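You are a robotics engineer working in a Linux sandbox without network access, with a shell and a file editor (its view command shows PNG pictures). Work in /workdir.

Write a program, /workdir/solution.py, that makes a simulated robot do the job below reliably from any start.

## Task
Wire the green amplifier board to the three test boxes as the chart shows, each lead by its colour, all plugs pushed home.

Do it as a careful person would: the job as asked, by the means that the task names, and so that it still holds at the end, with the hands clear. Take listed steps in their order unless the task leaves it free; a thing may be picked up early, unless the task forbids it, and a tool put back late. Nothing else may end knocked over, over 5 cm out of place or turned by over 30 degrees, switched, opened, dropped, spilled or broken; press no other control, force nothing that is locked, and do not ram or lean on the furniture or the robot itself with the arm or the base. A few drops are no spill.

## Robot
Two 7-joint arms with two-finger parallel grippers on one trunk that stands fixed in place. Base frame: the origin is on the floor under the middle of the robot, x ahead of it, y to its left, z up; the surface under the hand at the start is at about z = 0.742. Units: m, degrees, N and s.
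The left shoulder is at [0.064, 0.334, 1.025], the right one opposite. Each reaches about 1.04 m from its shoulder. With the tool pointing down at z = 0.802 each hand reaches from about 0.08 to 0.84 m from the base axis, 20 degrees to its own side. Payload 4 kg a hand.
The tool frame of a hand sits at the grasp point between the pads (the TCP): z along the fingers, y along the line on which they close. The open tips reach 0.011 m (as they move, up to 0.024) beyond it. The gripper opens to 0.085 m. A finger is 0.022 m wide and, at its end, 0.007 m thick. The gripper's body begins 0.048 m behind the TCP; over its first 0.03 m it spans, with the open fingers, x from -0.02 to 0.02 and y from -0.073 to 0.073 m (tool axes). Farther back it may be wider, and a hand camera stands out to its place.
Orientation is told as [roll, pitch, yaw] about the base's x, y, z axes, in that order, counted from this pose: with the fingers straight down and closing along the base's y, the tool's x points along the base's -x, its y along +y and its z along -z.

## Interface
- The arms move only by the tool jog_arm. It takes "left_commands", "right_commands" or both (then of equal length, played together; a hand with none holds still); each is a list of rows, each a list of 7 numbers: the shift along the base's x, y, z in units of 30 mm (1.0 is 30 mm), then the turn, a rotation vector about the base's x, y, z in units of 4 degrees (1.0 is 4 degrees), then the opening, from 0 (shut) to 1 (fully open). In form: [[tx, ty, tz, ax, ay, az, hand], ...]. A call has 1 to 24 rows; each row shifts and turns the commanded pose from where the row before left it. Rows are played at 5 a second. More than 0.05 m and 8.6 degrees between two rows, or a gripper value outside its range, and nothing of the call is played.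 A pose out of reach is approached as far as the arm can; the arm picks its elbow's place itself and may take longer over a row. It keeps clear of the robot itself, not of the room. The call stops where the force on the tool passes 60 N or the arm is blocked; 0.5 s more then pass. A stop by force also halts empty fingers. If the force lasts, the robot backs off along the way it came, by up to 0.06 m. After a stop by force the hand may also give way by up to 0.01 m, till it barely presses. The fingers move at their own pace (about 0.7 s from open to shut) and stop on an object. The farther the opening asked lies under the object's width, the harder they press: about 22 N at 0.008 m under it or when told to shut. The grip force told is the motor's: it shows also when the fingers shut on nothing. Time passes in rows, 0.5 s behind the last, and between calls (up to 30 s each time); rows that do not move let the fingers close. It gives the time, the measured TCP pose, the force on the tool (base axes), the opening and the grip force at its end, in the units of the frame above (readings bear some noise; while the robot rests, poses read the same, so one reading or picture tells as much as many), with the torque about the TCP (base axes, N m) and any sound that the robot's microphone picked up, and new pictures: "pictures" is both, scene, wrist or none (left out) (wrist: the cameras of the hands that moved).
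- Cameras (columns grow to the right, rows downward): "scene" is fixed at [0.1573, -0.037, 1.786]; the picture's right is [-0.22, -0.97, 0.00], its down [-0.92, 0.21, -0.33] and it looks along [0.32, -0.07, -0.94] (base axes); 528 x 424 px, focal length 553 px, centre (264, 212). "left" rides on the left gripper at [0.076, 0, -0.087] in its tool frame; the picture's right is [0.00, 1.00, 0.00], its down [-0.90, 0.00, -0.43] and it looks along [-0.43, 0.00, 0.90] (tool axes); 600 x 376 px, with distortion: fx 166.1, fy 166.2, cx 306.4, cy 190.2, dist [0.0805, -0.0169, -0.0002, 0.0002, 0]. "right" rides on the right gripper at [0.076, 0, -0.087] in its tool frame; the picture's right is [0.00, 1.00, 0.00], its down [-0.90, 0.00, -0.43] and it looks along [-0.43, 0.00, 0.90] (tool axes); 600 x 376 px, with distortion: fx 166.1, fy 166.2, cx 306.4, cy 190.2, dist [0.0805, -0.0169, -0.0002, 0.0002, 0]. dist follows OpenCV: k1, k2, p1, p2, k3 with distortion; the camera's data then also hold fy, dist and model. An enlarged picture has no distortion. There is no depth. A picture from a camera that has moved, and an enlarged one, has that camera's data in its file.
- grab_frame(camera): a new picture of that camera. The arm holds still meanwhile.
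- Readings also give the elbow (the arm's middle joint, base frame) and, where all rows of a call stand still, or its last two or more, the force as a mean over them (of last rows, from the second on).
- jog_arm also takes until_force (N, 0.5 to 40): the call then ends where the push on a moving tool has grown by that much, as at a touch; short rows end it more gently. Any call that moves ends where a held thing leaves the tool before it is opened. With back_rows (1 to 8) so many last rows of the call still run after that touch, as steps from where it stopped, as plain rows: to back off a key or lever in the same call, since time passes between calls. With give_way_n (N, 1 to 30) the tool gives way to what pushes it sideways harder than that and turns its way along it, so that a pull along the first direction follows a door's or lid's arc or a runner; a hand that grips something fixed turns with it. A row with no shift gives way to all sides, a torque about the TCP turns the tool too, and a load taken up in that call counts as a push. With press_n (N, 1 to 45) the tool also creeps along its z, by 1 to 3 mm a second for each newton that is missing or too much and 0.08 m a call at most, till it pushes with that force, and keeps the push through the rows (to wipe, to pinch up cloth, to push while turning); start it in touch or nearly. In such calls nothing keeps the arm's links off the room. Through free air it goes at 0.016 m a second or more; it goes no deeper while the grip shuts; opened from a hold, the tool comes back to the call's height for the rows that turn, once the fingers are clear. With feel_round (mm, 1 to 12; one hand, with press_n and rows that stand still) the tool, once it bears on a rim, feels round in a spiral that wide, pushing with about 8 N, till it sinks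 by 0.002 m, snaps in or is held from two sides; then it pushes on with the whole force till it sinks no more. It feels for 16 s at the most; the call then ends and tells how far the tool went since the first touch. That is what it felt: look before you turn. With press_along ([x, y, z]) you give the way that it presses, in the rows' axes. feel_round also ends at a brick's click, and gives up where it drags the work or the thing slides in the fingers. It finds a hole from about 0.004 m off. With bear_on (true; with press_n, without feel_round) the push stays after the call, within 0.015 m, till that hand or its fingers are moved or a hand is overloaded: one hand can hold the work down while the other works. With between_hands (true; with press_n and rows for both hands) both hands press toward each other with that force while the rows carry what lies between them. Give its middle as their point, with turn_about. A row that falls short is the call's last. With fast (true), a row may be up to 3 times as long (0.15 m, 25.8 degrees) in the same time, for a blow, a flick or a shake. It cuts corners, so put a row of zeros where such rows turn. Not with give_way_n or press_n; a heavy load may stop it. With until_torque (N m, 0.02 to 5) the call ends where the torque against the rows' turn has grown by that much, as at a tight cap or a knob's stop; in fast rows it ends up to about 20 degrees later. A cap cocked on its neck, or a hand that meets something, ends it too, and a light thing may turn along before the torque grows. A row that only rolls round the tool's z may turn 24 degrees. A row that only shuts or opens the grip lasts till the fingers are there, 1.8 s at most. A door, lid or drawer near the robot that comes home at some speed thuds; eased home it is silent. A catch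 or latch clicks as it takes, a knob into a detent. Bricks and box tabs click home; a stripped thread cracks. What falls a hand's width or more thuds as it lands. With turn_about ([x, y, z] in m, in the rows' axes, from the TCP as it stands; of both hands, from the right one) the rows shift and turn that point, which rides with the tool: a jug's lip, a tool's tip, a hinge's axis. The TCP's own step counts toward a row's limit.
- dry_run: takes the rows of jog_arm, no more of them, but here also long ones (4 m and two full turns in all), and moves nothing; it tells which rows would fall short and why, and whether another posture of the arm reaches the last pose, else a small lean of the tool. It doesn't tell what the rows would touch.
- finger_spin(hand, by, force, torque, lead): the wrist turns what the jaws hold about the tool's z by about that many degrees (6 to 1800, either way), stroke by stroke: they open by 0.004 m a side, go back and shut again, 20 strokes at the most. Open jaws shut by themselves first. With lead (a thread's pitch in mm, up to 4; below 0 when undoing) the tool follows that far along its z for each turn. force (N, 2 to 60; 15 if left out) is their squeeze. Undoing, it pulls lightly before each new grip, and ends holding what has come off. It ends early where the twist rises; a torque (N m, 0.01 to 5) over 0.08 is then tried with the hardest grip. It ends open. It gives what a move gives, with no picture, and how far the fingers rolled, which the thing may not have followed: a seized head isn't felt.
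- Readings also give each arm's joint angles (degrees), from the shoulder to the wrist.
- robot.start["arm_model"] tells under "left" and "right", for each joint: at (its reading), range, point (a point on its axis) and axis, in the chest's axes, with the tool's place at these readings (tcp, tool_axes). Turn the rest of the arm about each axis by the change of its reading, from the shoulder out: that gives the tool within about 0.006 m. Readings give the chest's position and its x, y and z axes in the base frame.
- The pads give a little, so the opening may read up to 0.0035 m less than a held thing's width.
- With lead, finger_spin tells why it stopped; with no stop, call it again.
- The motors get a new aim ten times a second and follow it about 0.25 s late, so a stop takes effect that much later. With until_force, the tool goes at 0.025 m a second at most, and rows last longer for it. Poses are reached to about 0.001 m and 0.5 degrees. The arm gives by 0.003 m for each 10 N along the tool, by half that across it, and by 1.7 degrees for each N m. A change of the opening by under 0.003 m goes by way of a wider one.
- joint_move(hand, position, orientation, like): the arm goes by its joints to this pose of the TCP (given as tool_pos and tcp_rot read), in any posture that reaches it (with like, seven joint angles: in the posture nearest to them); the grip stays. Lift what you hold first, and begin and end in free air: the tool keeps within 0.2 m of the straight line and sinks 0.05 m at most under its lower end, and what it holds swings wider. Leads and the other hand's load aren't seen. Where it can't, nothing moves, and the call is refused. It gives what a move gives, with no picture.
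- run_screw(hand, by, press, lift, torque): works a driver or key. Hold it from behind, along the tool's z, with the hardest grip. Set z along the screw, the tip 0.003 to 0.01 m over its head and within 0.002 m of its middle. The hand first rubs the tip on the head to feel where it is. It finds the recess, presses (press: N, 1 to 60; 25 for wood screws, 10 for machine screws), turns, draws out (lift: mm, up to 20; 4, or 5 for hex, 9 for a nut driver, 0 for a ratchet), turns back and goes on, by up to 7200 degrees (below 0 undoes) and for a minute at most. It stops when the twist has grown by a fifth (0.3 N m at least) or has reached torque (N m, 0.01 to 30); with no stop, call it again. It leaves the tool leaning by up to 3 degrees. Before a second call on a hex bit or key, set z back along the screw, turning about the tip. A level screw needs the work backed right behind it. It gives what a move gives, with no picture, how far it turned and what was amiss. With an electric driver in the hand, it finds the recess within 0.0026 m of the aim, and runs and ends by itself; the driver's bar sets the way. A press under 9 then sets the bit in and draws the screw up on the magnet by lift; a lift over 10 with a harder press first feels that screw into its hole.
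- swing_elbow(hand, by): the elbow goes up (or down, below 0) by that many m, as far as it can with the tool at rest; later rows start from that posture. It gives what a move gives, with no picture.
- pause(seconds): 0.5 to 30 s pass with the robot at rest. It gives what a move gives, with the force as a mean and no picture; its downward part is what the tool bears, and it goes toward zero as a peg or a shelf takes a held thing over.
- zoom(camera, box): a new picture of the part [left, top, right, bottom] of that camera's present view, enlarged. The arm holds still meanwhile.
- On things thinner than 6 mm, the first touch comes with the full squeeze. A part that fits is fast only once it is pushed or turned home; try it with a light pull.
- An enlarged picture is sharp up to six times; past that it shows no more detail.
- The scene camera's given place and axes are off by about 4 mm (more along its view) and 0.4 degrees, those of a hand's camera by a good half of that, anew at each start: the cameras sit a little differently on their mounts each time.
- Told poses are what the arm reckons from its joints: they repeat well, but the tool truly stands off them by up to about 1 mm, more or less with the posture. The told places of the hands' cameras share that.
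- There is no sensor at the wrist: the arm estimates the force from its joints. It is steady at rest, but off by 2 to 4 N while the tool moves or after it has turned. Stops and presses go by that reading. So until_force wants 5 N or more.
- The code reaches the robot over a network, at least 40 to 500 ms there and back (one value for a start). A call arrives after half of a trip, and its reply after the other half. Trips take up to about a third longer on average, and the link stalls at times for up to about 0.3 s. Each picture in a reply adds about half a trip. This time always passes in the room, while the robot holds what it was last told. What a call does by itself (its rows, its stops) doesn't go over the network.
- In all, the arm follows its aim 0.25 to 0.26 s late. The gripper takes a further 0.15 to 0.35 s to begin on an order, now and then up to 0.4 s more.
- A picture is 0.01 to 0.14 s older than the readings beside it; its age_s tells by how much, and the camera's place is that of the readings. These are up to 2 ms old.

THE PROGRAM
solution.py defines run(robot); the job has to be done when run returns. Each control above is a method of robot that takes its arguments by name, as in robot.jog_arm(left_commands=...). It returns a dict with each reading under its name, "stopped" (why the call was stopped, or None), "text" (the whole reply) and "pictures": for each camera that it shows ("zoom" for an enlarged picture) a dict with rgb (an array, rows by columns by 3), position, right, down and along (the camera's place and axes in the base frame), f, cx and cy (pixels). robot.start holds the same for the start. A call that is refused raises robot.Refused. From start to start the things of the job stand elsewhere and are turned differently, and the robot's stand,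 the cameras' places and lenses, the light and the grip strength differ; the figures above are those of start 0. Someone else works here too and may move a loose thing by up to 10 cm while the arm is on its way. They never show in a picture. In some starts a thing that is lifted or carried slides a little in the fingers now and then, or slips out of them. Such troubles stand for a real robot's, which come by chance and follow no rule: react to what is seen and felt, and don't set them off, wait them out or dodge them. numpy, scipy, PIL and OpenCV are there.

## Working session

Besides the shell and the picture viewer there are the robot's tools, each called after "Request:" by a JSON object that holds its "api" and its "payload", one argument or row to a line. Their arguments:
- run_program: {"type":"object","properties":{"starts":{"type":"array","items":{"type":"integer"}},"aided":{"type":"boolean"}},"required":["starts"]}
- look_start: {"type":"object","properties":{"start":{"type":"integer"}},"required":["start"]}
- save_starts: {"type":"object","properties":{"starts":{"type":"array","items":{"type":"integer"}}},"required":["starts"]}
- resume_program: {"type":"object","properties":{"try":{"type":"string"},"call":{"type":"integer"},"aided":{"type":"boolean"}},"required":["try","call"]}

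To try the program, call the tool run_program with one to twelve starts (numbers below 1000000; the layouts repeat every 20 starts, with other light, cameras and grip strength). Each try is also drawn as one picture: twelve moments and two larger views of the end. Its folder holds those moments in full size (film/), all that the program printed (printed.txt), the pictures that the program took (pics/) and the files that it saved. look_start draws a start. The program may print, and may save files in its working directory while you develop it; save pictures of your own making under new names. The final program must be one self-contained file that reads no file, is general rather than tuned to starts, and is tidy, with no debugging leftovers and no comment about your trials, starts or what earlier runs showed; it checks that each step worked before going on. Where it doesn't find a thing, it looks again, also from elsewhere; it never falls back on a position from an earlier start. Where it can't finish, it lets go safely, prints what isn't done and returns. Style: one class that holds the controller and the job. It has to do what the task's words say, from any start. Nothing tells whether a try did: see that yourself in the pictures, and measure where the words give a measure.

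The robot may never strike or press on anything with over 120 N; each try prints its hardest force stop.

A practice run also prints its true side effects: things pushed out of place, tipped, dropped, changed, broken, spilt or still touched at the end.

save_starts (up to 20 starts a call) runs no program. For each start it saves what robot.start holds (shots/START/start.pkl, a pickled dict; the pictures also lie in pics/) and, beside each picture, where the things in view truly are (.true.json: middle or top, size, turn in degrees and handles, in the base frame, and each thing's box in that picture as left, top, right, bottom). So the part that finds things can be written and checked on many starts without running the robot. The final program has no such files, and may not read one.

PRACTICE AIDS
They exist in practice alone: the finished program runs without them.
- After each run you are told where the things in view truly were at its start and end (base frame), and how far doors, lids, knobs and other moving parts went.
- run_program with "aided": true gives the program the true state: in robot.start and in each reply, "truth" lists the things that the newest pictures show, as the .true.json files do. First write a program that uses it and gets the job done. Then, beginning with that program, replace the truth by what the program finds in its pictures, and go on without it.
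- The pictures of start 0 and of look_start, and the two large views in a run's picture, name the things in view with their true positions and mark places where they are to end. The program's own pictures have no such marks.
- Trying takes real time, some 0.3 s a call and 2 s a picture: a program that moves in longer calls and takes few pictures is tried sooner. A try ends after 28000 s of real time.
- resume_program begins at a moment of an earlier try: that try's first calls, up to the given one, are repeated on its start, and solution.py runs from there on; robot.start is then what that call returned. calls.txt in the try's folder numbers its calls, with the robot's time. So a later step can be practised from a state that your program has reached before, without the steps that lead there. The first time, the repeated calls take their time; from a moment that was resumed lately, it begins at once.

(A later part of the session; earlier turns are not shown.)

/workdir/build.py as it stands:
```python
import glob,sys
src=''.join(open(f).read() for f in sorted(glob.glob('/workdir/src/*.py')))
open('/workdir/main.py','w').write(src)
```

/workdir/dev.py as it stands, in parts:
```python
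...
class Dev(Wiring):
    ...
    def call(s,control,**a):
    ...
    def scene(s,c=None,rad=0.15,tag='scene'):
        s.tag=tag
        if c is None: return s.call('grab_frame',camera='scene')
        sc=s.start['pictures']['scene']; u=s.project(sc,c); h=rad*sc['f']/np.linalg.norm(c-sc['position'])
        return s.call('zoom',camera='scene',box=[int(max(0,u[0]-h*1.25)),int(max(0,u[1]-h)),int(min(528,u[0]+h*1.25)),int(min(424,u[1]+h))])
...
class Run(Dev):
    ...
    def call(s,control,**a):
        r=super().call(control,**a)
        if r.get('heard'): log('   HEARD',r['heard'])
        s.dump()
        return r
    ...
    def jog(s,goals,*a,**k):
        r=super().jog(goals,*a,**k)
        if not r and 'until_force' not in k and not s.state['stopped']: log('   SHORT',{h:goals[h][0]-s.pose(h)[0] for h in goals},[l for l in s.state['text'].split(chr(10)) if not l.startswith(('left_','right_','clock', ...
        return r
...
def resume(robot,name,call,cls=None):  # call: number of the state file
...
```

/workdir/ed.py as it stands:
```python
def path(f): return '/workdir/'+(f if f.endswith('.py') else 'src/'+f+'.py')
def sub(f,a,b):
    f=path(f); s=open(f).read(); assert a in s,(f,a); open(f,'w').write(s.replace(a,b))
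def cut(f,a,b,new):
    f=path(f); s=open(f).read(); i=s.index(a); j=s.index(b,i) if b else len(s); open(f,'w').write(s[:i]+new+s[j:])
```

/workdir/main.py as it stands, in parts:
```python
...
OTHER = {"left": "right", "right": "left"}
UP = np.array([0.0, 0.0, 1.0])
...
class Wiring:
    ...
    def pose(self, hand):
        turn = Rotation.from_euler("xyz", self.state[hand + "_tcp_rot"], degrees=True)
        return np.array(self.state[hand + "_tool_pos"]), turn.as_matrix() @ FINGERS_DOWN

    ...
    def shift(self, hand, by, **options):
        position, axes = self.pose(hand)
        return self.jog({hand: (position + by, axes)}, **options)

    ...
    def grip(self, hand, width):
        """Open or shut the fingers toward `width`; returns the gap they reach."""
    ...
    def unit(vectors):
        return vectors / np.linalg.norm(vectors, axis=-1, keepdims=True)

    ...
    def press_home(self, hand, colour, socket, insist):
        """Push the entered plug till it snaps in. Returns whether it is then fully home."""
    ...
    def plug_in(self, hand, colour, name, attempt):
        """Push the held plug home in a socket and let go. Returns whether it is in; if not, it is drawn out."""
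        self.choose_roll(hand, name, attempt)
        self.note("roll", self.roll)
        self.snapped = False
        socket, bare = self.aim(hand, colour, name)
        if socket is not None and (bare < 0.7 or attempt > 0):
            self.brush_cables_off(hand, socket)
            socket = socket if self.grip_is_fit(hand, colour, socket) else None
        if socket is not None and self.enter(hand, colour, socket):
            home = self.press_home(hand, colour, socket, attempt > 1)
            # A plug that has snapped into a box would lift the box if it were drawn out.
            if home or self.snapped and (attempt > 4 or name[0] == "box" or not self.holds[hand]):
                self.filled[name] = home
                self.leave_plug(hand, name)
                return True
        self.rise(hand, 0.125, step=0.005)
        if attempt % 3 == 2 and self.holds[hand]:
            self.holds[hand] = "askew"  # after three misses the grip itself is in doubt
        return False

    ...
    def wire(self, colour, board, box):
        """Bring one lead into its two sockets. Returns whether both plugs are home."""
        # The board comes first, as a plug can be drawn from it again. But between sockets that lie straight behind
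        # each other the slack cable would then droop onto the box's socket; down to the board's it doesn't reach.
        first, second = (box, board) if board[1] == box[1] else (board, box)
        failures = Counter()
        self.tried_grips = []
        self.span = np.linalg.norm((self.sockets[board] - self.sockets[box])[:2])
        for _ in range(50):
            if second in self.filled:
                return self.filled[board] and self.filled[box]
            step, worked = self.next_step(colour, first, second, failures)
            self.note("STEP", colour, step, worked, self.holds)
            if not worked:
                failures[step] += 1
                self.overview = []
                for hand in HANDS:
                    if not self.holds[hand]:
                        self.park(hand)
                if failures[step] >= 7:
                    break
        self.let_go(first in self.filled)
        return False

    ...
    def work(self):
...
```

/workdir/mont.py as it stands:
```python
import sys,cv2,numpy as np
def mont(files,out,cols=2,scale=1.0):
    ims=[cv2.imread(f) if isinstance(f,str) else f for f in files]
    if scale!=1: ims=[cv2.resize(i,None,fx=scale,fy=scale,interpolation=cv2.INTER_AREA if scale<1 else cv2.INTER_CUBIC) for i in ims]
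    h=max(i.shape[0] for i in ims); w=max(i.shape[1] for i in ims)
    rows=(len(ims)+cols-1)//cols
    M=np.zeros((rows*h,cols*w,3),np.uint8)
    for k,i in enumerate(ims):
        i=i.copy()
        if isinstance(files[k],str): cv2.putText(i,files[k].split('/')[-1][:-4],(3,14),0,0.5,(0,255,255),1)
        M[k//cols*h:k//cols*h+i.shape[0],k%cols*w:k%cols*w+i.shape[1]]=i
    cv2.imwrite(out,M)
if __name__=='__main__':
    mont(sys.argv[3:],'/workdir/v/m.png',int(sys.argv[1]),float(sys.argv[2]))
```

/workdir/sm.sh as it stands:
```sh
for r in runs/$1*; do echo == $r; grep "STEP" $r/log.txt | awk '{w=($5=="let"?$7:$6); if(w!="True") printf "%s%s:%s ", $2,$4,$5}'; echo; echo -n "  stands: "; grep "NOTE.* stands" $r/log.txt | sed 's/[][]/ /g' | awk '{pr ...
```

View /workdir/v/m.png

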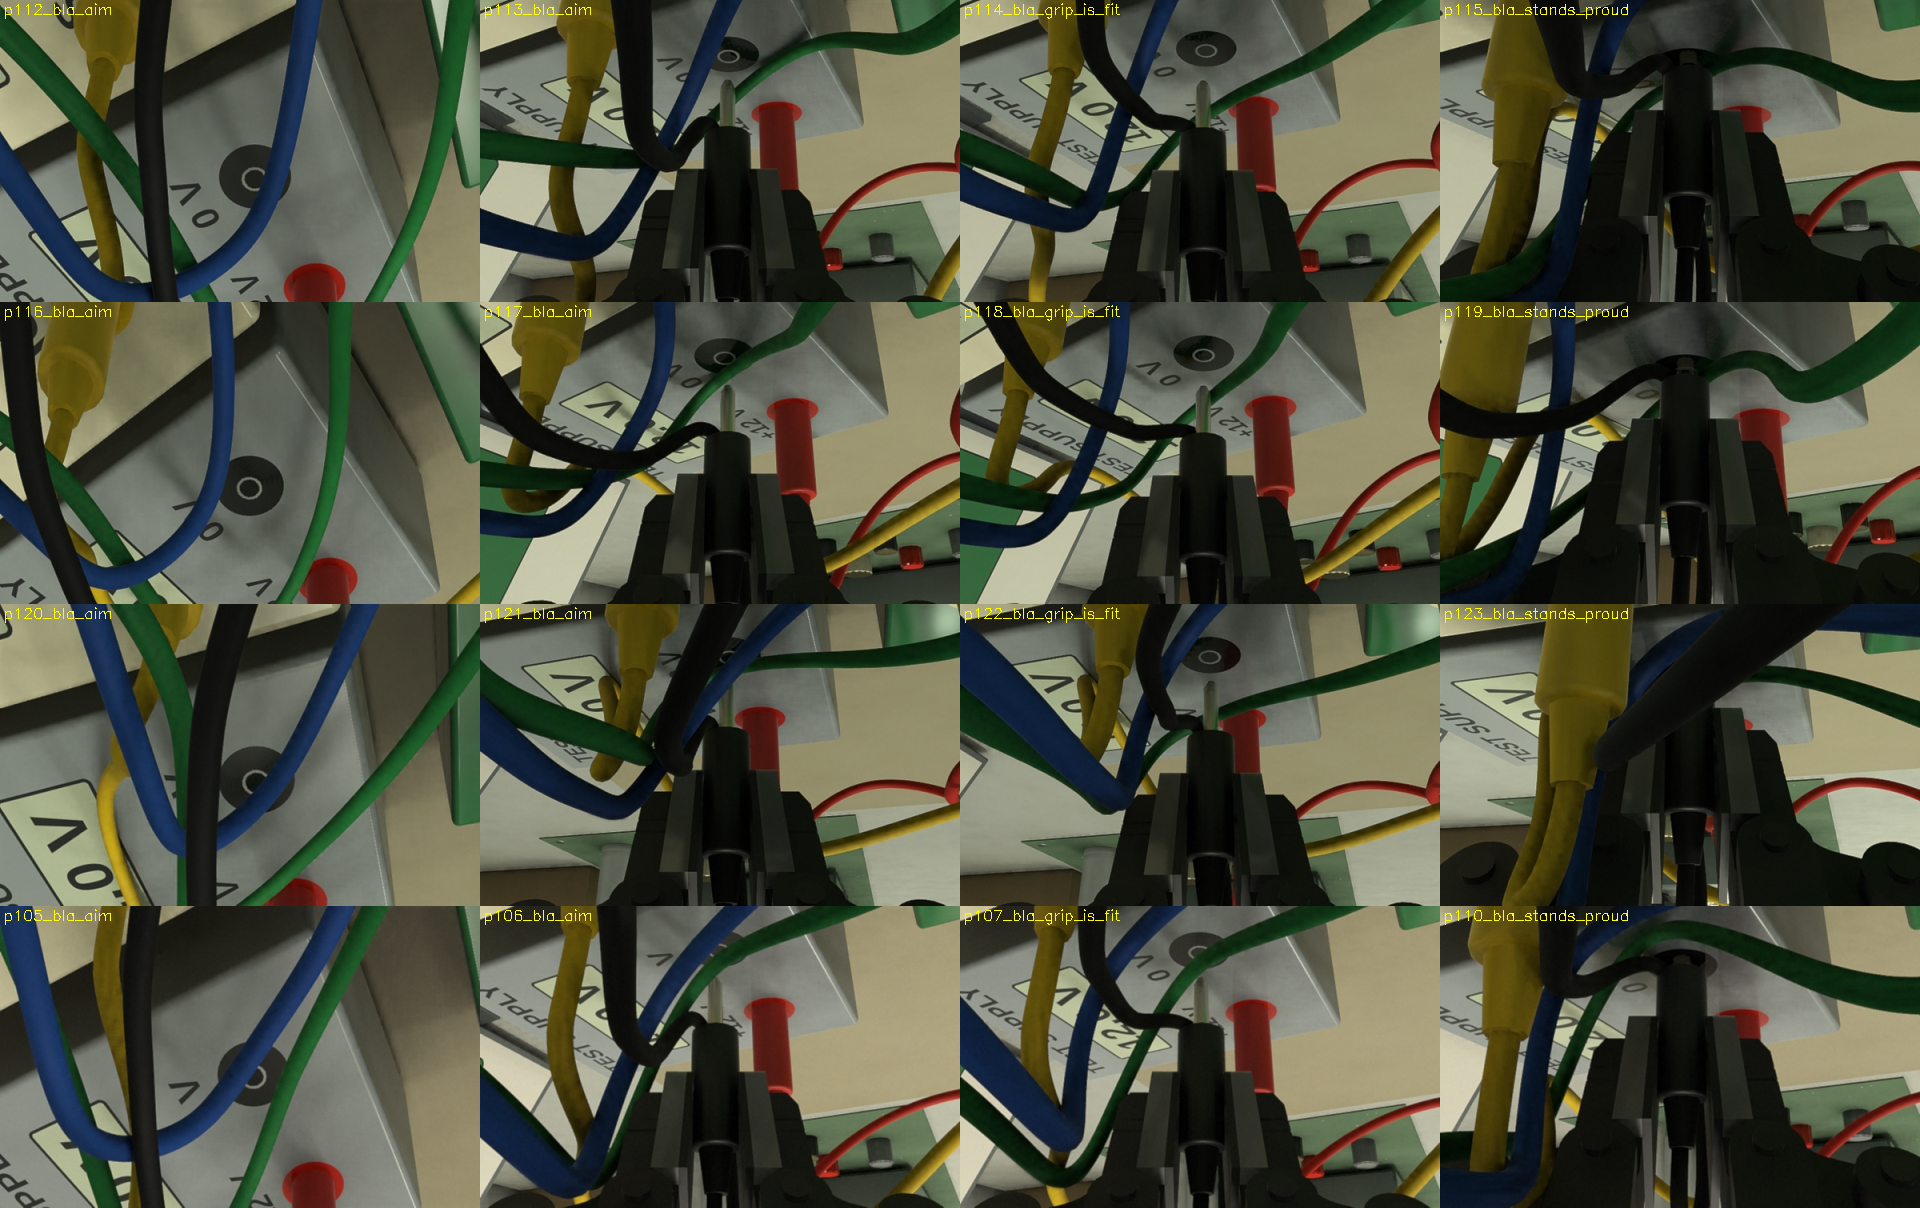

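```bash
cd /workdir; grep -E "STEP (white|black)" runs/028_start78/log.txt; for s in 113 110 108; do echo $s; grep -E "STEP (white|black)" runs/037_start$s/log.txt; done; cat dev.py | sed -n '/^def resume/,$p'; cat src/20_motion.py
```

```text
NOTE [398] STEP white pick True {'left': None, 'right': 'across'}
NOTE [415] STEP white take True {'left': 'upright', 'right': 'across'}
NOTE [419] STEP white let go True {'left': 'upright', 'right': None}
NOTE [438] STEP white take True {'left': 'upright', 'right': 'upright'}
NOTE [457] STEP white first True {'left': 'upright', 'right': None}
NOTE [476] STEP white second True {'left': None, 'right': None}
NOTE [487] STEP black pick True {'left': 'across', 'right': None}
NOTE [501] STEP black take True {'left': 'across', 'right': 'upright'}
NOTE [505] STEP black let go True {'left': None, 'right': 'upright'}
NOTE [518] STEP black take True {'left': 'upright', 'right': 'upright'}
NOTE [540] STEP black first True {'left': None, 'right': 'upright'}
NOTE [555] STEP black second False {'left': None, 'right': 'upright'}
NOTE [580] STEP black second True {'left': None, 'right': None}
113
NOTE [398] STEP white pick True {'left': None, 'right': 'across'}
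NOTE [413] STEP white take True {'left': 'upright', 'right': 'across'}
NOTE [418] STEP white let go True {'left': 'upright', 'right': None}
NOTE [432] STEP white take True {'left': 'upright', 'right': 'upright'}
NOTE [451] STEP white first True {'left': 'upright', 'right': None}
NOTE [470] STEP white second True {'left': None, 'right': None}
NOTE [481] STEP black pick True {'left': 'across', 'right': None}
NOTE [495] STEP black take True {'left': 'across', 'right': 'upright'}
NOTE [500] STEP black let go True {'left': None, 'right': 'upright'}
NOTE [513] STEP black take True {'left': 'upright', 'right': 'upright'}
NOTE [541] STEP black first True {'left': None, 'right': 'upright'}
NOTE [566] STEP black second False {'left': None, 'right': 'upright'}
NOTE [591] STEP black second False {'left': None, 'right': 'upright'}
NOTE [620] STEP black second True {'left': None, 'right': None}
110
NOTE [377] STEP white pick True {'left': None, 'right': 'across'}
NOTE [393] STEP white take True {'left': 'upright', 'right': 'across'}
NOTE [398] STEP white let go True {'left': 'upright', 'right': None}
NOTE [411] STEP white take True {'left': 'upright', 'right': 'upright'}
NOTE [431] STEP white first True {'left': 'upright', 'right': None}
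NOTE [450] STEP white second True {'left': None, 'right': None}
NOTE [461] STEP black pick True {'left': 'across', 'right': None}
NOTE [475] STEP black take True {'left': 'across', 'right': 'upright'}
NOTE [480] STEP black let go True {'left': None, 'right': 'upright'}
NOTE [493] STEP black take True {'left': 'upright', 'right': 'upright'}
NOTE [513] STEP black first True {'left': None, 'right': 'upright'}
NOTE [546] STEP black second False {'left': None, 'right': 'upright'}
NOTE [569] STEP black second False {'left': None, 'right': 'upright'}
NOTE [599] STEP black second False {'left': None, 'right': 'askew'}
NOTE [607] STEP black unplug True {'left': 'upright', 'right': None}
NOTE [621] STEP black take True {'left': 'upright', 'right': 'upright'}
NOTE [642] STEP black first True {'left': None, 'right': 'upright'}
NOTE [670] STEP black second True {'left': None, 'right': None}
108
NOTE [385] STEP white pick True {'left': None, 'right': 'across'}
NOTE [399] STEP white take True {'left': 'upright', 'right': 'across'}
NOTE [404] STEP white let go True {'left': 'upright', 'right': None}
NOTE [418] STEP white take True {'left': 'upright', 'right': 'upright'}
NOTE [437] STEP white first True {'left': 'upright', 'right': None}
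NOTE [456] STEP white second True {'left': None, 'right': None}
NOTE [467] STEP black pick True {'left': 'across', 'right': None}
NOTE [486] STEP black take True {'left': 'across', 'right': 'upright'}
NOTE [492] STEP black let go True {'left': None, 'right': 'upright'}
NOTE [505] STEP black take True {'left': 'upright', 'right': 'upright'}
NOTE [525] STEP black first True {'left': None, 'right': 'upright'}
NOTE [542] STEP black second True {'left': None, 'right': None}
def resume(robot,name,call,cls=None):  # call: number of the state file
    import glob
    d='/workdir/runs/'+name; n=int(name.split('start')[1])
    f=Fake(n%20)
    if os.path.exists(d+'/start.pk'): f.start=L(d+'/start.pk')
    w=(cls or Run)(f); w.robot=robot
    st=L(max(x for x in glob.glob(d+'/state*.pk') if int(x[-7:-3])<=call))
    w.__dict__.update(st); w.ncall=call; w.state.update({k:v for k,v in robot.start.items()})
    return w
def P(run,t):
    import glob,json
    z=[l.split() for l in open(f'/workdir/runs/{run}/calls.txt')]; z=[l for l in z if l[3] in('zoom','grab_frame')]
    fs=sorted(glob.glob(f'/workdir/runs/{run}/pics/*zoom*.png'),key=lambda f:int(f.split('/')[-1].split('_')[0]))
    f=[f for f,q in zip(fs,z) if float(q[1])>=t][0]
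    p={k:np.array(v) if isinstance(v,list) else v for k,v in json.load(open(f[:-3]+'json')).items()}; p['rgb']=cv2.imread(f)[...,::-1].copy(); return p
    # ------------------------------------------------------------------ readings

    def pose(self, hand):
        turn = Rotation.from_euler("xyz", self.state[hand + "_tcp_rot"], degrees=True)
        return np.array(self.state[hand + "_tool_pos"]), turn.as_matrix() @ FINGERS_DOWN

    def joints(self, hand):
        return np.radians(self.state[hand + "_joint angles"])

    def gap(self, hand):
        return self.state[hand + "_finger_gap"]

    def force(self, hand):
        return np.array(self.state[hand + "_contact_force"])

    def call(self, control, **arguments):
        try:
            reply = getattr(self.robot, control)(**arguments)
        except self.robot.Refused as refusal:
            return {"stopped": f"refused: {refusal}"}
        self.state.update(reply)
        heard = reply.get("heard") or ""
        self.snapped |= "snap" in heard
        self.heard_in += ("snap" in heard) - ("pop" in heard)
        for hand in HANDS:
            if self.gap(hand) < 0.008:
                self.holds[hand] = None
        return reply

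    # ------------------------------------------------------------------ arm model

    @staticmethod
    def attitude(heading, lean=0.0):
        """Tool axes with the fingers leaning toward `heading` and the camera on the near, lower side."""
        return Rotation.from_euler("yz", [-lean, heading], degrees=True).as_matrix() @ FINGERS_DOWN

    def read_chain(self, hand):
        model = self.state["arm_model"][hand]
        axes, origin = np.array(self.state["chest axes"]).T, np.array(self.state["chest position"])
        joint_axes = np.array(model["axis"]) @ axes.T
        joint_axes /= np.linalg.norm(joint_axes, axis=1, keepdims=True)
        cross = np.array([np.cross(np.eye(3), axis) for axis in joint_axes])
        return dict(at=np.radians(model["at"]), range=np.radians(model["range"]), axes=joint_axes,
                    cross=cross, cross2=cross @ cross, points=np.array(model["point"]) @ axes.T + origin,
                    tcp=axes @ model["tcp"] + origin,
                    tool=Rotation.from_matrix(axes @ np.array(model["tool_axes"]).T).as_matrix())

    def forward(self, hand, q):
        """Tool position, tool axes, joint points and Jacobian at the joint angles q."""
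        chain = self.chain[hand]
        change = (q - chain["at"])[:, None, None]
        turns = np.eye(3) + np.sin(change) * chain["cross"] + (1 - np.cos(change)) * chain["cross2"]
        turn, shift = np.eye(3), np.zeros(3)
        points, axes = np.empty((7, 3)), np.empty((7, 3))
        for i in range(7):
            points[i], axes[i] = turn @ chain["points"][i] + shift, turn @ chain["axes"][i]
            turn = turn @ turns[i]
            shift = points[i] - turn @ chain["points"][i]
        tcp = turn @ chain["tcp"] + shift
        return tcp, turn @ chain["tool"], points, np.vstack([np.cross(axes, tcp - points).T, axes.T])

    def inverse(self, hand, q, position, axes, steps=25):
        """The joint angles for a pose that lie nearest to q, or None."""
        q = np.array(q, float)
        for _ in range(steps):
            tcp, tool, _, jacobian = self.forward(hand, q)
            error = np.r_[position - tcp, cv2.Rodrigues(axes @ tool.T)[0].ravel()]
            if np.abs(error).max() < 2e-4:
                return q
            step = jacobian.T @ np.linalg.solve(jacobian @ jacobian.T + 2e-5 * np.eye(6), error)
            q += step * min(1.0, 0.3 / np.abs(step).max())
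        return None

    def spheres(self, hand, q):
        """Centres and radii of spheres that cover the arm."""
        tcp, tool, points, _ = self.forward(hand, q)
        links = np.vstack([np.linspace(points[1], points[3], 7), np.linspace(points[3], points[5], 6)[1:]])
        parts = np.array([[0, 0, -0.25, 0.048], [0, 0, -0.19, 0.048], [0, 0, -0.14, 0.048],
                          [-0.005, 0, -0.085, 0.048], [0.076, 0, -0.09, 0.025],
                          [0.06, 0.03, -0.14, 0.025], [0.06, -0.03, -0.14, 0.025],
                          [0, 0.05, -0.064, 0.018], [0, -0.05, -0.064, 0.018],
                          [0, 0.026, -0.02, 0.02], [0, -0.026, -0.02, 0.02], [0, 0, 0, 0.022]])
        return (np.vstack([links, tcp + parts[:, :3] @ tool.T]),
                np.r_[np.full(len(links), 0.055), parts[:, 3]])

    def clearance(self, hand, q, other_q=None):
        """Least distance of the arm from the side wall, the chart and the other arm."""
        centres, radii = self.spheres(hand, q)
        others, other_radii = self.spheres(OTHER[hand], self.joints(OTHER[hand]) if other_q is None else other_q)
        apart = np.linalg.norm(centres[:, None] - others, axis=2) - radii[:, None] - other_radii
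        room = min((centres[:, 1] - radii).min() - self.wall_y, apart.min() - 0.015)
        if self.station is not None:
            local = self.to_station(centres)
            front = (0.25 - local[:, 0]) * 0.88 + (centres[:, 2] - TABLE_Z) * 0.47
            outside = np.maximum.reduce([front, np.abs(local[:, 1]) - 0.23, centres[:, 2] - TABLE_Z - 0.29])
            room = min(room, (outside - radii).min())
        return room

    def slack(self, hand, q):
        """Least distance of a joint from its limits, radians."""
        limits = self.chain[hand]["range"]
        return min((q - limits[:, 0]).min(), (limits[:, 1] - q).min())

    def discomfort(self, hand, q):
        """Low for a posture with the elbow up, the wrist bent, and room all round."""
        limits = self.chain[hand]["range"]
        near_limit = np.maximum(0, (0.5, 0.3, 0.5, 0.3, 0.5, 0.5, 0.5) - np.minimum(q - limits[:, 0], limits[:, 1] - q))
        return (8 * (near_limit ** 2).sum() + 0.3 * q[2] ** 2 + max(0, 0.6 - q[5]) ** 2
                + 600 * max(0, 0.06 - self.clearance(hand, q)) ** 2)

    def postures(self, hand, position, axes):
        """The postures that reach a pose within the joints' limits, the most comfortable first."""
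        wrist = position - 0.31 * axes[:, 2] - self.chain[hand]["points"][1]
        azimuth = np.arctan2(wrist[1], wrist[0]) * np.sign(self.chain[hand]["axes"][0, 2])
        seeds = [np.array([azimuth, 0.6, 0, 1.5, 0, 0.9, roll]) for roll in (0, 1.6, -1.6, 3.1)]
        seed = min(seeds, key=lambda q: -np.trace(self.forward(hand, q)[1].T @ axes))
        first = self.inverse(hand, seed, position, axes, 80)
        if first is None:
            return []
        family = [first]
        for sign in (1, -1):
            q, way = first, sign * np.eye(7)[2]
            for _ in range(18):
                null = np.linalg.svd(self.forward(hand, q)[3])[2][-1]
                way = null * np.sign(null @ way)
                q = self.inverse(hand, q + 0.22 * way, position, axes)
                if q is None:
                    break
                family.append(q)
        family += [q * [1, 1, 1, 1, 1, -1, 1] + [0, 0, 0, 0, np.pi, 0, np.pi] for q in family if q[5] < 0]
        family = [(q + np.pi) % (2 * np.pi) - np.pi for q in family]
        family = [q for q in family if self.slack(hand, q) > 0.08]
        return sorted(family, key=lambda q: self.discomfort(hand, q))

    @staticmethod
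    def between(start, end, count):
        """`count` evenly spaced poses after `start`, up to `end`."""
        turn = Rotation.from_matrix(end[1] @ start[1].T).as_rotvec()
        return [(start[0] + t * (end[0] - start[0]), Rotation.from_rotvec(t * turn).as_matrix() @ start[1])
                for t in np.arange(1, count + 1) / count]

    @staticmethod
    def rows_needed(start, end, step):
        angle = Rotation.from_matrix(end[1] @ start[1].T).magnitude()
        return int(max(1, np.ceil(np.linalg.norm(end[0] - start[0]) / step), np.ceil(angle / np.radians(7))))

    def follow(self, hand, q, end):
        """The posture in which a straight move from q to the pose `end` arrives, or None if it is unsafe."""
        start = self.forward(hand, q)[:2]
        least = min(0.005, self.clearance(hand, q) - 0.002)
        tightest = min(0.04, self.slack(hand, q) - 0.01)
        for position, axes in self.between(start, end, self.rows_needed(start, end, 0.03)):
            q = self.inverse(hand, q, position, axes)
            if q is None or self.slack(hand, q) < tightest or self.clearance(hand, q) < least:
                return None
        return q

    def sweep_is_clear(self, hand, q, lowest):
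        """Whether the arm can go by its joints from where it is to q, with the tool above `lowest`."""
        start = self.joints(hand)
        least = min(0.005, self.clearance(hand, start) - 0.002)
        return all(self.clearance(hand, on_way) >= least and self.forward(hand, on_way)[0][2] > lowest
                   for on_way in np.linspace(start, q, 16))

    # ------------------------------------------------------------------ moves

    def jog(self, goals, step=0.035, **options):
        """Move one or both hands straight to their goals, {hand: (position, axes)}. Returns whether they got there."""
        starts = {hand: self.pose(hand) for hand in goals}
        count = max(self.rows_needed(starts[hand], goals[hand], step) for hand in goals)
        rows = {}
        for hand, (position, axes) in goals.items():
            turn = Rotation.from_matrix(axes @ starts[hand][1].T).as_rotvec(degrees=True)
            row = np.r_[(position - starts[hand][0]) / 0.03, turn / 4] / count
            rows[hand] = [[*row.tolist(), self.opening[hand]]] * count
        for first in range(0, count, 24):
            commands = {hand + "_commands": rows[hand][first:first + 24] for hand in goals}
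            if self.call("jog_arm", **commands, **options)["stopped"]:
                return False
        return all(np.linalg.norm(self.pose(hand)[0] - goals[hand][0]) < 0.008 for hand in goals)

    def carry(self, goals, step, **options):
        """Like jog, for moves with a lead in the hands: in stages, between which an elbow that has sunk is raised."""
        count = max(self.rows_needed(self.pose(hand), goals[hand], step) for hand in goals) // 7 + 1
        for poses in zip(*(self.between(self.pose(hand), goals[hand], count) for hand in goals)):
            for hand, pose in zip(goals, poses):
                ahead = self.follow(hand, self.joints(hand), pose)
                tight = ahead is None or abs(ahead[2]) > 0.55 or ahead[5] < 0.3 or self.clearance(hand, ahead) < 0.035
                if tight and abs(self.joints(hand)[2]) > 0.15:
                    self.call("swing_elbow", hand=hand, by=0.2)
            if not self.jog(dict(zip(goals, poses)), step, **options):
                return False
        return True

    def shift(self, hand, by, **options):
        position, axes = self.pose(hand)
        return self.jog({hand: (position + by, axes)}, **options)

    def rise(self, hand, height, **options):
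        """Go straight up, if need be, till the tool is this high over the table."""
        missing = TABLE_Z + height - self.pose(hand)[0][2]
        return missing < 0.005 or self.shift(hand, missing * UP, **options)

    def steps(self, hand, shifts, **options):
        """Play the shifts as the rows of one call."""
        rows = [[*(np.array(shift) / 0.03).tolist(), 0, 0, 0, self.opening[hand]] for shift in shifts]
        self.call("jog_arm", **{hand + "_commands": rows}, **options)

    def swing(self, hand, position, axes, q, may_halve=True):
        """Go by the joints to a pose, into the posture q; in two halves if the robot refuses the whole way."""
        orientation = Rotation.from_matrix(axes @ FINGERS_DOWN).as_euler("xyz", degrees=True)
        stopped = self.call("joint_move", hand=hand, position=position.tolist(), orientation=orientation.tolist(),
                            like=np.degrees(q).tolist())["stopped"]
        if stopped and stopped.startswith("refused") and may_halve:
            half = (self.joints(hand) + q) / 2
            return self.swing(hand, *self.forward(hand, half)[:2], half, False) and self.swing(hand, position, axes, q, False)
        return not stopped

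    def travel(self, hand, position, axes, step=0.035):
        """Bring a hand through free air to a pose and into a good posture. Returns whether it is there."""
        position = np.array(position, float)
        lowest = min(position[2], self.pose(hand)[0][2]) - 0.04
        straight = self.follow(hand, self.joints(hand), (position, axes))
        worst = np.inf if straight is None else self.discomfort(hand, straight)
        if worst > 0.2:
            better = (q for q in self.postures(hand, position, axes)[:12]
                      if self.discomfort(hand, q) < worst - 0.12 and self.sweep_is_clear(hand, q, lowest))
            start = self.joints(hand)
            for q in islice(better, 3):
                if self.swing(hand, position, axes, q):
                    return True
                if np.abs(self.joints(hand) - start).max() > 0.02:
                    return False
        return straight is not None and self.jog({hand: (position, axes)}, step)

    def grip(self, hand, width):
        """Open or shut the fingers toward `width`; returns the gap they reach."""
        self.opening[hand] = float(np.clip(width / 0.085, 0, 1))
        if width > 0:
            self.holds[hand] = None
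        self.steps(hand, np.zeros((1, 3)))
        return self.gap(hand)
```

```bash
cd /workdir && for r in runs/037_start*; do echo $r $(stat -c %y $r/state0*.pk | sort | head -1 | cut -c12-19) $(stat -c %y $r/log.txt | cut -c12-19); done; ls runs/037_start108/state*.pk | tail -8; sed -n '1,/^def resume/p' dev.py; grep -n "def look" -A22 src/30_camera.py; nproc
```

```text
runs/037_start105 00:02:54 01:05:54
runs/037_start106 00:02:57 00:57:46
runs/037_start107 00:03:00 01:01:20
runs/037_start108 00:02:36 01:00:55
runs/037_start109 00:02:35 01:05:50
runs/037_start110 00:03:30 01:11:41
runs/037_start111 00:03:31 01:02:03
runs/037_start112 00:02:38 01:07:05
runs/037_start113 00:03:26 01:08:04
runs/037_start114 00:03:30 01:02:42
runs/037_start117 00:02:59 01:07:26
runs/037_start118 00:02:37 01:11:43
runs/037_start108/state0541.pk
runs/037_start108/state0542.pk
runs/037_start108/state0543.pk
runs/037_start108/state0544.pk
runs/037_start108/state0545.pk
runs/037_start108/state0546.pk
runs/037_start108/state0547.pk
runs/037_start108/state0548.pk
import sys,pickle,time,os; sys.path.insert(0,'/workdir')
from main import *
np.set_printoptions(precision=4,suppress=True,linewidth=170)
import builtins
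_log=None
def log(*a):
    global _log
    if _log is None: _log=open('log.txt','a') if '/runs/' in os.getcwd() or not os.getcwd().startswith('/workdir') else sys.stdout
    builtins.print(*a,file=_log,flush=True)
class Dev(Wiring):
    verbose=True
    def __init__(s,robot): super().__init__(robot); s.n=0; s.tag=''; s.ncall=0
    def call(s,control,**a):
        r=super().call(control,**a)
        if str(r.get('stopped')).startswith('refused'): log('REFUSED',control,r['stopped']); return r
        s.ncall+=1
        if control in('zoom','grab_frame'):
            for k,p in r['pictures'].items():
                p=s.remounted(p,s.mount.get(a['camera'],np.zeros(6))); p['state']={k:v for k,v in s.state.items() if k not in('pictures','arm_model','text')}; p['cam']=a['camera']; p['cast']=s.cast.get(a['camera'],0)
                s.n+=1; name=f'p{s.n:03d}_{s.tag}'; p['call']=s.ncall
                pickle.dump(p,open(name+'.pkl','wb')); cv2.imwrite(name+'.png',p['rgb'][...,::-1])
                if s.verbose: log(f'  [{s.ncall}] pic',name,a['camera'])
        elif s.verbose or r['stopped']:
            hs=[h for h in HANDS if h+'_commands' in a or a.get('hand')==h]
            for h in hs: log(f'  [{s.ncall}] t{r["clock"]}',control,h[0],r[h+'_tool_pos'],r[h+'_tcp_rot'],'F',r[h+'_contact_force'],'gap',r[h+'_finger_gap'],'q',[round(x) for x in r[h+'_joint angles']],'STOP '+r['stopped'] if r['stopped'] else '')
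        return r
    def truth(s,name): return [t for t in s.state.get('truth',[]) if t['name']==name]
    def scene(s,c=None,rad=0.15,tag='scene'):
        s.tag=tag
        if c is None: return s.call('grab_frame',camera='scene')
        sc=s.start['pictures']['scene']; u=s.project(sc,c); h=rad*sc['f']/np.linalg.norm(c-sc['position'])
        return s.call('zoom',camera='scene',box=[int(max(0,u[0]-h*1.25)),int(max(0,u[1]-h)),int(min(528,u[0]+h*1.25)),int(min(424,u[1]+h))])
class Fake:
    class Refused(Exception): pass
    def __init__(s,n): s.start=pickle.load(open(f'/workdir/shots/{n}/start.pkl','rb'))
def L(f): return pickle.load(open(f,'rb'))
def up(p,k=1):
    return p
def draw(w,p,pl,im=None,c=(0,255,255),gripped=False):
    if im is None: im=np.ascontiguousarray(p['rgb'][...,::-1])
    side=w.unit(np.cross(pl.way,p['position']-pl.middle)); F=np.stack([pl.way,side,np.cross(side,pl.way)])
    for a,b in w.project(p,pl.middle+w.outline(gripped)@F): cv2.line(im,tuple((a*16).astype(int)),tuple((b*16).astype(int)),c,1,cv2.LINE_AA,4)
    return im
def fmt(x):
    if isinstance(x,Plug): return f'Plug({x.score:.2f},{np.round(x.middle,4)},{np.round(x.way,3)})'
    if isinstance(x,float): return f'{x:.4f}'
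    if isinstance(x,(list,tuple)): return '['+' '.join(fmt(y) for y in x)+']'
    return str(x)
class Run(Dev):
    colour=''
    def note(s,*a): log('NOTE',f'[{s.ncall}]',*[fmt(x) for x in a])
    def call(s,control,**a):
        r=super().call(control,**a)
        if r.get('heard'): log('   HEARD',r['heard'])
        s.dump()
        return r
    def look(s,hand,c,reach):
        s.tag=s.colour[:3]+'_'+sys._getframe(1).f_code.co_name; p=super().look(hand,c,reach)
        T=[t for t in s.truth(s.colour+' plug')]
        if T: log('      truth',[(t['centre'],t.get('tilt'),t.get('yaw')) for t in T])
        return p
    def wire(s,colour,*a):
        s.colour=colour; r=super().wire(colour,*a); print(colour,r,s.state['clock'],end='; '); return r
    def jog(s,goals,*a,**k):
        r=super().jog(goals,*a,**k)
        if not r and 'until_force' not in k and not s.state['stopped']: log('   SHORT',{h:goals[h][0]-s.pose(h)[0] for h in goals},[l for l in s.state['text'].split(chr(10)) if not l.startswith(('left_','right_','clock','chest'))])
        return r
    def dump(s):
        pickle.dump({k:v for k,v in s.__dict__.items() if k not in('robot','state','overview','start','chain')},open(f'state{s.ncall:04d}.pk','wb'))
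        if s.ncall==1: pickle.dump(s.start,open('start.pk','wb'))
def traced(name):
    def f(s,*a,**k):
        if name in('pick','take_hanging','let_hang','plug_in','unplug','lay_down'): log('>>',name,fmt([x for x in a if not isinstance(x,dict)]),f'[{s.ncall}]')
        t0=time.process_time(); r=getattr(Dev,name)(s,*a,**k); log('<<',name,fmt(r),f'cpu {time.process_time()-t0:.1f}'); return r
    setattr(Run,name,f)
for n in('pick','take_hanging','let_hang','plug_in','unplug','lay_down','find_hanging','spot_lead'): traced(n)

def resume(robot,name,call,cls=None):  # call: number of the state file
46:    def look(self, hand, centre, reach):
47-        """An enlarged picture of the space within `reach` (m, along x, y, z) of the centre."""
48-        corners = centre + np.array(np.meshgrid(*[[-1, 1]] * 3)).reshape(3, -1).T * reach
49-        view = self.camera(hand)
50-        pixels = self.project(view, corners)
51-        size = np.array(view["rgb"].shape[1::-1])
52-        low, high = np.clip(pixels.min(axis=0), 0, size), np.clip(pixels.max(axis=0), 0, size)
53-        half = size * np.clip(((high - low) / size).max(), 1 / 6, 0.75) / 2
54-        middle = np.clip((low + high) / 2, half, size - half)
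55-        box = [int(round(value)) for value in (*(middle - half), *(middle + half))]
56-        picture = self.call("zoom", camera=hand, box=box)["pictures"]["zoom"]
57-        return dict(self.remounted(picture, self.mount[hand]), cast=self.cast[hand])
58-
59-    @staticmethod
60-    def grid(centre, half_x, half_y, cell):
61-        """Points of a level plane round the centre; rows run along x, columns along y."""
62-        xs = np.arange(-round(half_x / cell), round(half_x / cell) + 1) * cell
63-        ys = np.arange(-round(half_y / cell), round(half_y / cell) + 1) * cell
64-        x, y = np.meshgrid(xs, ys, indexing="ij")
65-        return np.asarray(centre) + np.stack([x, y, 0 * x], axis=-1)
66-
67-    def to_station(self, points):
68-        """Base-frame points as (beyond the board's row of sockets, left of its middle)."""
2
```

```bash
cd /workdir && PYTHONPATH=. python3 - <<'E'
from ed import *
sub('90_job','''        first, second = (box, board) if board[1] == box[1] else (board, box)
''','''        # And a lead that spans other leads would sweep their loops onto the box's socket.
        first, second = (board, box) if 0 < abs(board[1] - box[1]) <= 2 else (box, board)
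''')
sub('80_plug','home = self.press_home(hand, colour, socket, attempt > 1)','home = self.press_home(hand, colour, socket, attempt > 4)')
sub('80_plug','''        if attempt % 3 == 2 and self.holds[hand]:
''','''        if attempt % 3 == 2 and self.holds[hand] and (self.holds[OTHER[hand]] or name[0] == "box"):
''')
E
python3 build.py; sed -n '452p;453p' runs/037_start108/calls.txt | cut -c1-150
cat > solution.py <<'E'
import sys; sys.path.insert(0,'/workdir')
from dev import *
class Cap(Exception): pass
class R(Run):
    def next_step(s,*a):
        if s.state['clock']>1900: raise Cap()
        return super().next_step(*a)
def run(robot):
    if robot.start['clock']<100:
        try: R(robot).work()
        except Cap: print('capped')
        return
    w=resume(robot,'037_start108',452); h='left'; pos,ax=w.pose(h)
    def shot(t):
        w.tag=t; w.call('zoom',camera='left',box=[150,120,550,370]); w.scene(pos,0.1,t)
    shot('a'); w.grip(h,0.024); shot('b')
    ok=w.shift(h,-0.047*ax[:,2],step=0.005,until_force=5); shot('c')
    w.jog({h:(pos-0.02*ax[:,2],ax)},0.005); shot('d')
    ok=w.shift(h,-0.03*w.unit(ax[:,2]*(1,1,0)),step=0.005,until_force=5); shot('e')
    ok=w.shift(h,-0.05*ax[:,1],step=0.005,until_force=5); shot('f')
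    ok=w.shift(h,0.1*UP,step=0.005,until_force=5); shot('g')
E
```

```text
452 1210.8 s zoom
453 1213.6 s jog_arm
```

Request:
{"api": "run_program", "payload": {
  "starts": [113,110,105,78]
}}

```text
start 113: the program ran to its end; ended at 1426 s after 572 calls; force stops 0; side effects: none; picture: runs/038_start113/film.png
truly, at the start (base frame, m): red test lead middle [0.497, -0.221, 0.744]; red plug middle [0.402, -0.197, 0.747], turned 93.0 degrees; red plug middle [0.404, -0.233, 0.747], turned 93.0 degrees; black test lead middle [0.707, 0.22, 0.744]; black plug middle [0.619, 0.259, 0.747], turned 76.0 degrees; black plug middle [0.611, 0.224, 0.747], turned 76.0 degrees; yellow test lead middle [0.516, -0.373, 0.75]; yellow plug middle [0.428, -0.337, 0.747], turned 79.0 degrees; yellow plug middle [0.421, -0.373, 0.747], turned 79.0 degrees; green test lead middle [0.487, 0.088, 0.744]; green plug middle [0.392, 0.102, 0.747], turned 92.0 degrees; green plug middle [0.393, 0.066, 0.747], turned 92.0 degrees; blue test lead middle [0.563, 0.151, 0.744]; blue plug middle [0.494, 0.218, 0.747], turned 56.0 degrees; blue plug middle [0.474, 0.188, 0.747], turned 56.0 degrees; white test lead middle [0.621, -0.357, 0.744]
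truly, at the end (base frame, m): red test lead middle [0.588, 0.051, 0.823]; red plug middle [0.549, -0.021, 0.789], turned 175.0 degrees; red plug middle [0.62, 0.041, 0.809], turned 166.0 degrees; black test lead middle [0.563, -0.056, 0.829]; black plug middle [0.62, 0.003, 0.809], turned 66.0 degrees; black plug middle [0.544, -0.135, 0.789], turned 105.0 degrees; yellow test lead middle [0.562, -0.051, 0.822]; yellow plug middle [0.551, 0.017, 0.789], turned -172.0 degrees; yellow plug middle [0.62, -0.051, 0.809], turned 142.0 degrees; green test lead middle [0.607, -0.085, 0.824]; green plug middle [0.62, -0.089, 0.809], turned 85.0 degrees; green plug middle [0.548, -0.059, 0.789], turned 110.0 degrees; blue test lead middle [0.619, -0.112, 0.826]; blue plug middle [0.62, -0.143, 0.809], turned 87.0 degrees; blue plug middle [0.546, -0.097, 0.789], turned 108.0 degrees; white test lead middle [0.607, -0.139, 0.856]
red True 302.8; yellow True 501.5; green True 741.7; blue True 929.3; white True 1157.3; black True 1395.7; All six leads are plugged in.

start 110: the program ran to its end; ended at 1402 s after 532 calls; force stops 0; side effects: none; picture: runs/038_start110/film.png
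truly, at the start (base frame, m): red test lead middle [0.625, -0.272, 0.744]; red plug middle [0.537, -0.232, 0.747], turned 76.0 degrees; red plug middle [0.528, -0.266, 0.747], turned 76.0 degrees; black test lead middle [0.588, 0.258, 0.744]; black plug middle [0.501, 0.301, 0.747], turned 75.0 degrees; black plug middle [0.491, 0.266, 0.747], turned 74.0 degrees; yellow test lead middle [0.699, -0.371, 0.744]; yellow plug middle [0.62, -0.314, 0.747], turned 65.0 degrees; yellow plug middle [0.605, -0.347, 0.747], turned 65.0 degrees; green test lead middle [0.512, 0.138, 0.747]; green plug middle [0.419, 0.123, 0.747], turned 108.0 degrees; green plug middle [0.427, 0.09, 0.747], turned 111.0 degrees; blue test lead middle [0.501, 0.191, 0.745]; blue plug middle [0.41, 0.223, 0.747], turned 81.0 degrees; blue plug middle [0.405, 0.188, 0.747], turned 85.0 degrees; white test lead middle [0.527, -0.322, 0.744]
truly, at the end (base frame, m): red test lead middle [0.586, 0.06, 0.827]; red plug middle [0.55, -0.013, 0.789], turned 174.0 degrees; red plug middle [0.626, 0.049, 0.809], turned 148.0 degrees; black test lead middle [0.568, -0.046, 0.826]; black plug middle [0.627, 0.011, 0.809], turned 65.0 degrees; black plug middle [0.55, -0.127, 0.789], turned 95.0 degrees; yellow test lead middle [0.622, 0.016, 0.849]; yellow plug middle [0.55, 0.025, 0.789], turned -177.0 degrees; yellow plug middle [0.62, -0.051, 0.809], turned 154.0 degrees; green test lead middle [0.613, -0.034, 0.839]; green plug middle [0.55, -0.051, 0.789], turned 56.0 degrees; green plug middle [0.62, -0.089, 0.809], turned 83.0 degrees; blue test lead middle [0.581, -0.093, 0.871]; blue plug middle [0.62, -0.143, 0.809], turned -114.0 degrees; blue plug middle [0.55, -0.089, 0.789], turned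 -55.0 degrees; white test lead middle [0.609, -0.164, 0.883]
red True 303.9; yellow True 499.9; green True 731.4; blue True 929.9; white True 1152.2; black True 1371.1; All six leads are plugged in.

start 105: the program ran to its end; ended at 1571 s after 554 calls; force stops 0; side effects: none; picture: runs/038_start105/film.png
truly, at the start (base frame, m): red test lead middle [0.465, -0.31, 0.749]; red plug middle [0.402, -0.235, 0.747], turned -142.0 degrees; red plug middle [0.39, -0.26, 0.747], turned -121.0 degrees; black test lead middle [0.52, 0.203, 0.744]; black plug middle [0.424, 0.216, 0.747], turned 93.0 degrees; black plug middle [0.426, 0.18, 0.747], turned 93.0 degrees; yellow test lead middle [0.492, -0.391, 0.747]; yellow plug middle [0.408, -0.34, 0.748], turned -128.0 degrees; yellow plug middle [0.411, -0.364, 0.749], turned -96.0 degrees; green test lead middle [0.496, 0.025, 0.744]; green plug middle [0.416, 0.078, 0.748], turned 68.0 degrees; green plug middle [0.402, 0.044, 0.748], turned 68.0 degrees; blue test lead middle [0.706, 0.198, 0.744]; blue plug middle [0.61, 0.192, 0.747], turned 104.0 degrees; blue plug middle [0.619, 0.157, 0.747], turned 104.0 degrees; white test lead middle [0.687, -0.431, 0.744]
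truly, at the end (base frame, m): red test lead middle [0.599, -0.004, 0.826]; red plug middle [0.618, 0.051, 0.809], turned -120.0 degrees; red plug middle [0.549, -0.013, 0.789], turned 28.0 degrees; black test lead middle [0.569, -0.04, 0.849]; black plug middle [0.549, -0.127, 0.789], turned 73.0 degrees; black plug middle [0.619, 0.013, 0.809], turned 47.0 degrees; yellow test lead middle [0.564, -0.041, 0.818]; yellow plug middle [0.62, -0.051, 0.809], turned -64.0 degrees; yellow plug middle [0.549, 0.025, 0.789], turned 7.0 degrees; green test lead middle [0.621, -0.085, 0.821]; green plug middle [0.62, -0.089, 0.809], turned 101.0 degrees; green plug middle [0.549, -0.051, 0.789], turned 87.0 degrees; blue test lead middle [0.615, -0.114, 0.815]; blue plug middle [0.62, -0.143, 0.809], turned 78.0 degrees; blue plug middle [0.549, -0.089, 0.789], turned 105.0 degrees; white test lead middle [0.585, -0.145, 0.818]
red True 305.2; yellow True 532.1; green True 775.5; blue True 1014.9; white True 1279.5; black True 1539.3; All six leads are plugged in.

start 78: the program ran to its end; ended at 1950 s after 759 calls; force stops 0; side effects: rig black lead b is still touched; picture: runs/038_start78/film.png
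truly, at the start (base frame, m): red test lead middle [0.58, -0.281, 0.744]; red plug middle [0.505, -0.222, 0.747], turned 63.0 degrees; red plug middle [0.489, -0.254, 0.747], turned 63.0 degrees; black test lead middle [0.616, 0.224, 0.744]; black plug middle [0.52, 0.214, 0.747], turned 106.0 degrees; black plug middle [0.53, 0.18, 0.747], turned 106.0 degrees; yellow test lead middle [0.74, -0.275, 0.744]; yellow plug middle [0.646, -0.298, 0.747], turned 115.0 degrees; yellow plug middle [0.662, -0.331, 0.747], turned 115.0 degrees; green test lead middle [0.594, 0.038, 0.744]; green plug middle [0.509, 0.084, 0.747], turned 72.0 degrees; green plug middle [0.498, 0.049, 0.747], turned 72.0 degrees; blue test lead middle [0.789, 0.16, 0.744]; blue plug middle [0.707, 0.21, 0.747], turned 69.0 degrees; blue plug middle [0.694, 0.177, 0.747], turned 69.0 degrees; white test lead middle [0.678, -0.372, 0.744]
truly, at the end (base frame, m): red test lead middle [0.672, 0.059, 0.827]; red plug middle [0.621, -0.012, 0.789], turned -177.0 degrees; red plug middle [0.728, 0.044, 0.809], turned 145.0 degrees; black test lead middle [0.596, 0.192, 1.108]; black plug middle [0.582, 0.204, 0.947], turned -51.0 degrees; black plug middle [0.539, 0.177, 1.212], turned 105.0 degrees; yellow test lead middle [0.694, 0.008, 0.822]; yellow plug middle [0.72, -0.051, 0.809], turned 146.0 degrees; yellow plug middle [0.617, 0.026, 0.789], turned -179.0 degrees; green test lead middle [0.659, -0.094, 0.807]; green plug middle [0.626, -0.05, 0.789], turned -107.0 degrees; green plug middle [0.72, -0.089, 0.809], turned 98.0 degrees; blue test lead middle [0.699, -0.113, 0.813]; blue plug middle [0.72, -0.143, 0.809], turned 76.0 degrees; blue plug middle [0.631, -0.087, 0.789],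 turned 103.0 degrees; white test lead middle [0.674, -0.172, 0.819]
red True 248.5; yellow True 488.0; green True 1158.8; blue True 1418.1; white True 1893.4; capped
```

Request:
{"api": "resume_program", "payload": {
  "try": "037_start108",
  "call": 452
}}

```text
start 108: the program ran to its end; ended at 1224 s after 20 calls; force stops 0; side effects: rig blue lead is still touched; picture: runs/039_start108/film.png
truly, at the start (base frame, m): red test lead middle [0.38, -0.303, 0.773]; red plug middle [0.301, -0.279, 0.747], turned 81.0 degrees; red plug middle [0.295, -0.314, 0.747], turned 81.0 degrees; black test lead middle [0.38, 0.114, 0.744]; black plug middle [0.286, 0.132, 0.747], turned 89.0 degrees; black plug middle [0.285, 0.096, 0.747], turned 89.0 degrees; yellow test lead middle [0.476, -0.358, 0.744]; yellow plug middle [0.382, -0.334, 0.747], turned 87.0 degrees; yellow plug middle [0.38, -0.37, 0.747], turned 87.0 degrees; green test lead middle [0.581, 0.011, 0.744]; green plug middle [0.485, 0.025, 0.747], turned 92.0 degrees; green plug middle [0.487, -0.011, 0.747], turned 92.0 degrees; blue test lead middle [0.388, 0.016, 0.744]; blue plug middle [0.293, -0.002, 0.747], turned 111.0 degrees; blue plug middle [0.306, -0.035, 0.747], turned 111.0 degrees; white test lead middle [0.499, -0.504, 0.744]
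truly, at the end (base frame, m): red test lead middle [0.493, -0.111, 0.824]; red plug middle [0.45, -0.113, 0.789], turned 134.0 degrees; red plug middle [0.52, -0.059, 0.809], turned 15.0 degrees; black test lead middle [0.38, 0.114, 0.744]; black plug middle [0.286, 0.132, 0.747], turned 89.0 degrees; black plug middle [0.285, 0.096, 0.747], turned 89.0 degrees; yellow test lead middle [0.514, -0.085, 0.869]; yellow plug middle [0.45, -0.075, 0.789], turned 165.0 degrees; yellow plug middle [0.52, -0.151, 0.809], turned 161.0 degrees; green test lead middle [0.457, -0.175, 0.828]; green plug middle [0.45, -0.151, 0.789], turned 117.0 degrees; green plug middle [0.52, -0.189, 0.809], turned 70.0 degrees; blue test lead middle [0.436, -0.217, 0.852]; blue plug middle [0.449, -0.189, 0.79], turned 141.0 degrees; blue plug middle [0.519, -0.243, 0.809], turned 60.0 degrees; white test lead middle [0.499, -0.232, 0.846]
```

```bash
cd /workdir; cut -c1-230 runs/039_start108/log.txt | sed 's/ q \[[^]]*\]//' | grep -v pic; bash sm.sh 038 | cut -c1-200; python3 mont.py 4 0.75 $(ls runs/039_start108/p*.png | grep -E "_(b|c|d|e|f|g)\.png")
```

```text
  [455] t1213.0 jog_arm l [0.4431, -0.2621, 0.8113] [0.4, -34.8, -24.1] F [-0.9, 0.2, -0.1] gap 0.0235 
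  [458] t1215.6 jog_arm l [0.4284, -0.2554, 0.8323] [0.0, -34.1, -24.1] F [2.0, -2.0, -1.7] gap 0.0235 STOP stopped in row 8 (left hand): the force on the tool changed by as much as was asked; the co
  [461] t1217.0 jog_arm l [0.4321, -0.2575, 0.8286] [0.5, -34.9, -24.1] F [0.6, -1.3, 0.3] gap 0.0235 
  [464] t1219.1 jog_arm l [0.4204, -0.2502, 0.8273] [0.1, -34.9, -24.3] F [3.2, 0.2, -1.9] gap 0.0235 STOP stopped in row 5 (left hand): the force on the tool changed by as much as was asked; the comm
  [467] t1221.4 jog_arm l [0.4141, -0.2714, 0.8255] [0.1, -34.9, -24.5] F [2.4, 0.3, -1.7] gap 0.0235 STOP stopped in row 7 (left hand): the force on the tool changed by as much as was asked; the comm
  [470] t1223.2 jog_arm l [0.4168, -0.2698, 0.8303] [-0.4, -34.9, -24.4] F [3.8, -0.2, -1.1] gap 0.0235 STOP stopped in row 4 (left hand): the force on the tool changed by as much as was asked; the co
== runs/038_start105

  stands: 0.50/-0.7 0.41/-1.0 0.45/-2.0 0.40/-1.3 0.39/-0.2 0.32/-1.6 0.48/-0.3 0.36/-1.8 0.23/-0.6 0.31/-2.1 0.23/-1.4 0.52/-0.2 
  heard:  12 HEARD snap 
1
      1  stopped in row 9 (right hand): the force on the tool changed by as much as was asked; the
== runs/038_start110

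  stands: 0.49/0.0 0.40/-1.8 0.46/-0.2 0.40/-1.5 0.48/0.1 0.40/-1.4 0.44/-0.3 0.40/-1.9 0.26/-1.9 0.29/-2.0 0.35/0.2 0.50/-0.5 
  heard:  12 HEARD snap 
0
== runs/038_start113

  stands: 0.48/-0.2 0.43/0.1 0.42/0.1 0.43/-1.7 0.47/-0.1 0.39/0.2 0.49/-0.4 0.35/-1.5 0.30/-0.2 0.35/0.3 0.40/-1.7 0.54/-0.2 
  heard:  12 HEARD snap 1 HEARD thud 
0
      6  stopped in row 7 (left hand): the force on the tool changed by as much as was asked; the 
== runs/038_start78
[231]green:take [257]green:take [289]green:take [538]blue:first [624]white:take [641]white:take [651]white:take 
  stands: 0.44/-1.2 0.45/-1.5 0.40/-2.5 0.41/-1.5 0.45/-0.6 0.36/-2.0 0.45/3.2 0.37/-0.0 0.34/-2.1 0.23/-1.8 0.29/-0.5 
  heard:  10 HEARD snap 3 HEARD thud 
4
      1  stopped (right hand): the held thing left the tool; the commanded pose is now the measure
      1  stopped in row 7 (left hand): the force on the tool changed by as much as was asked; the 
```

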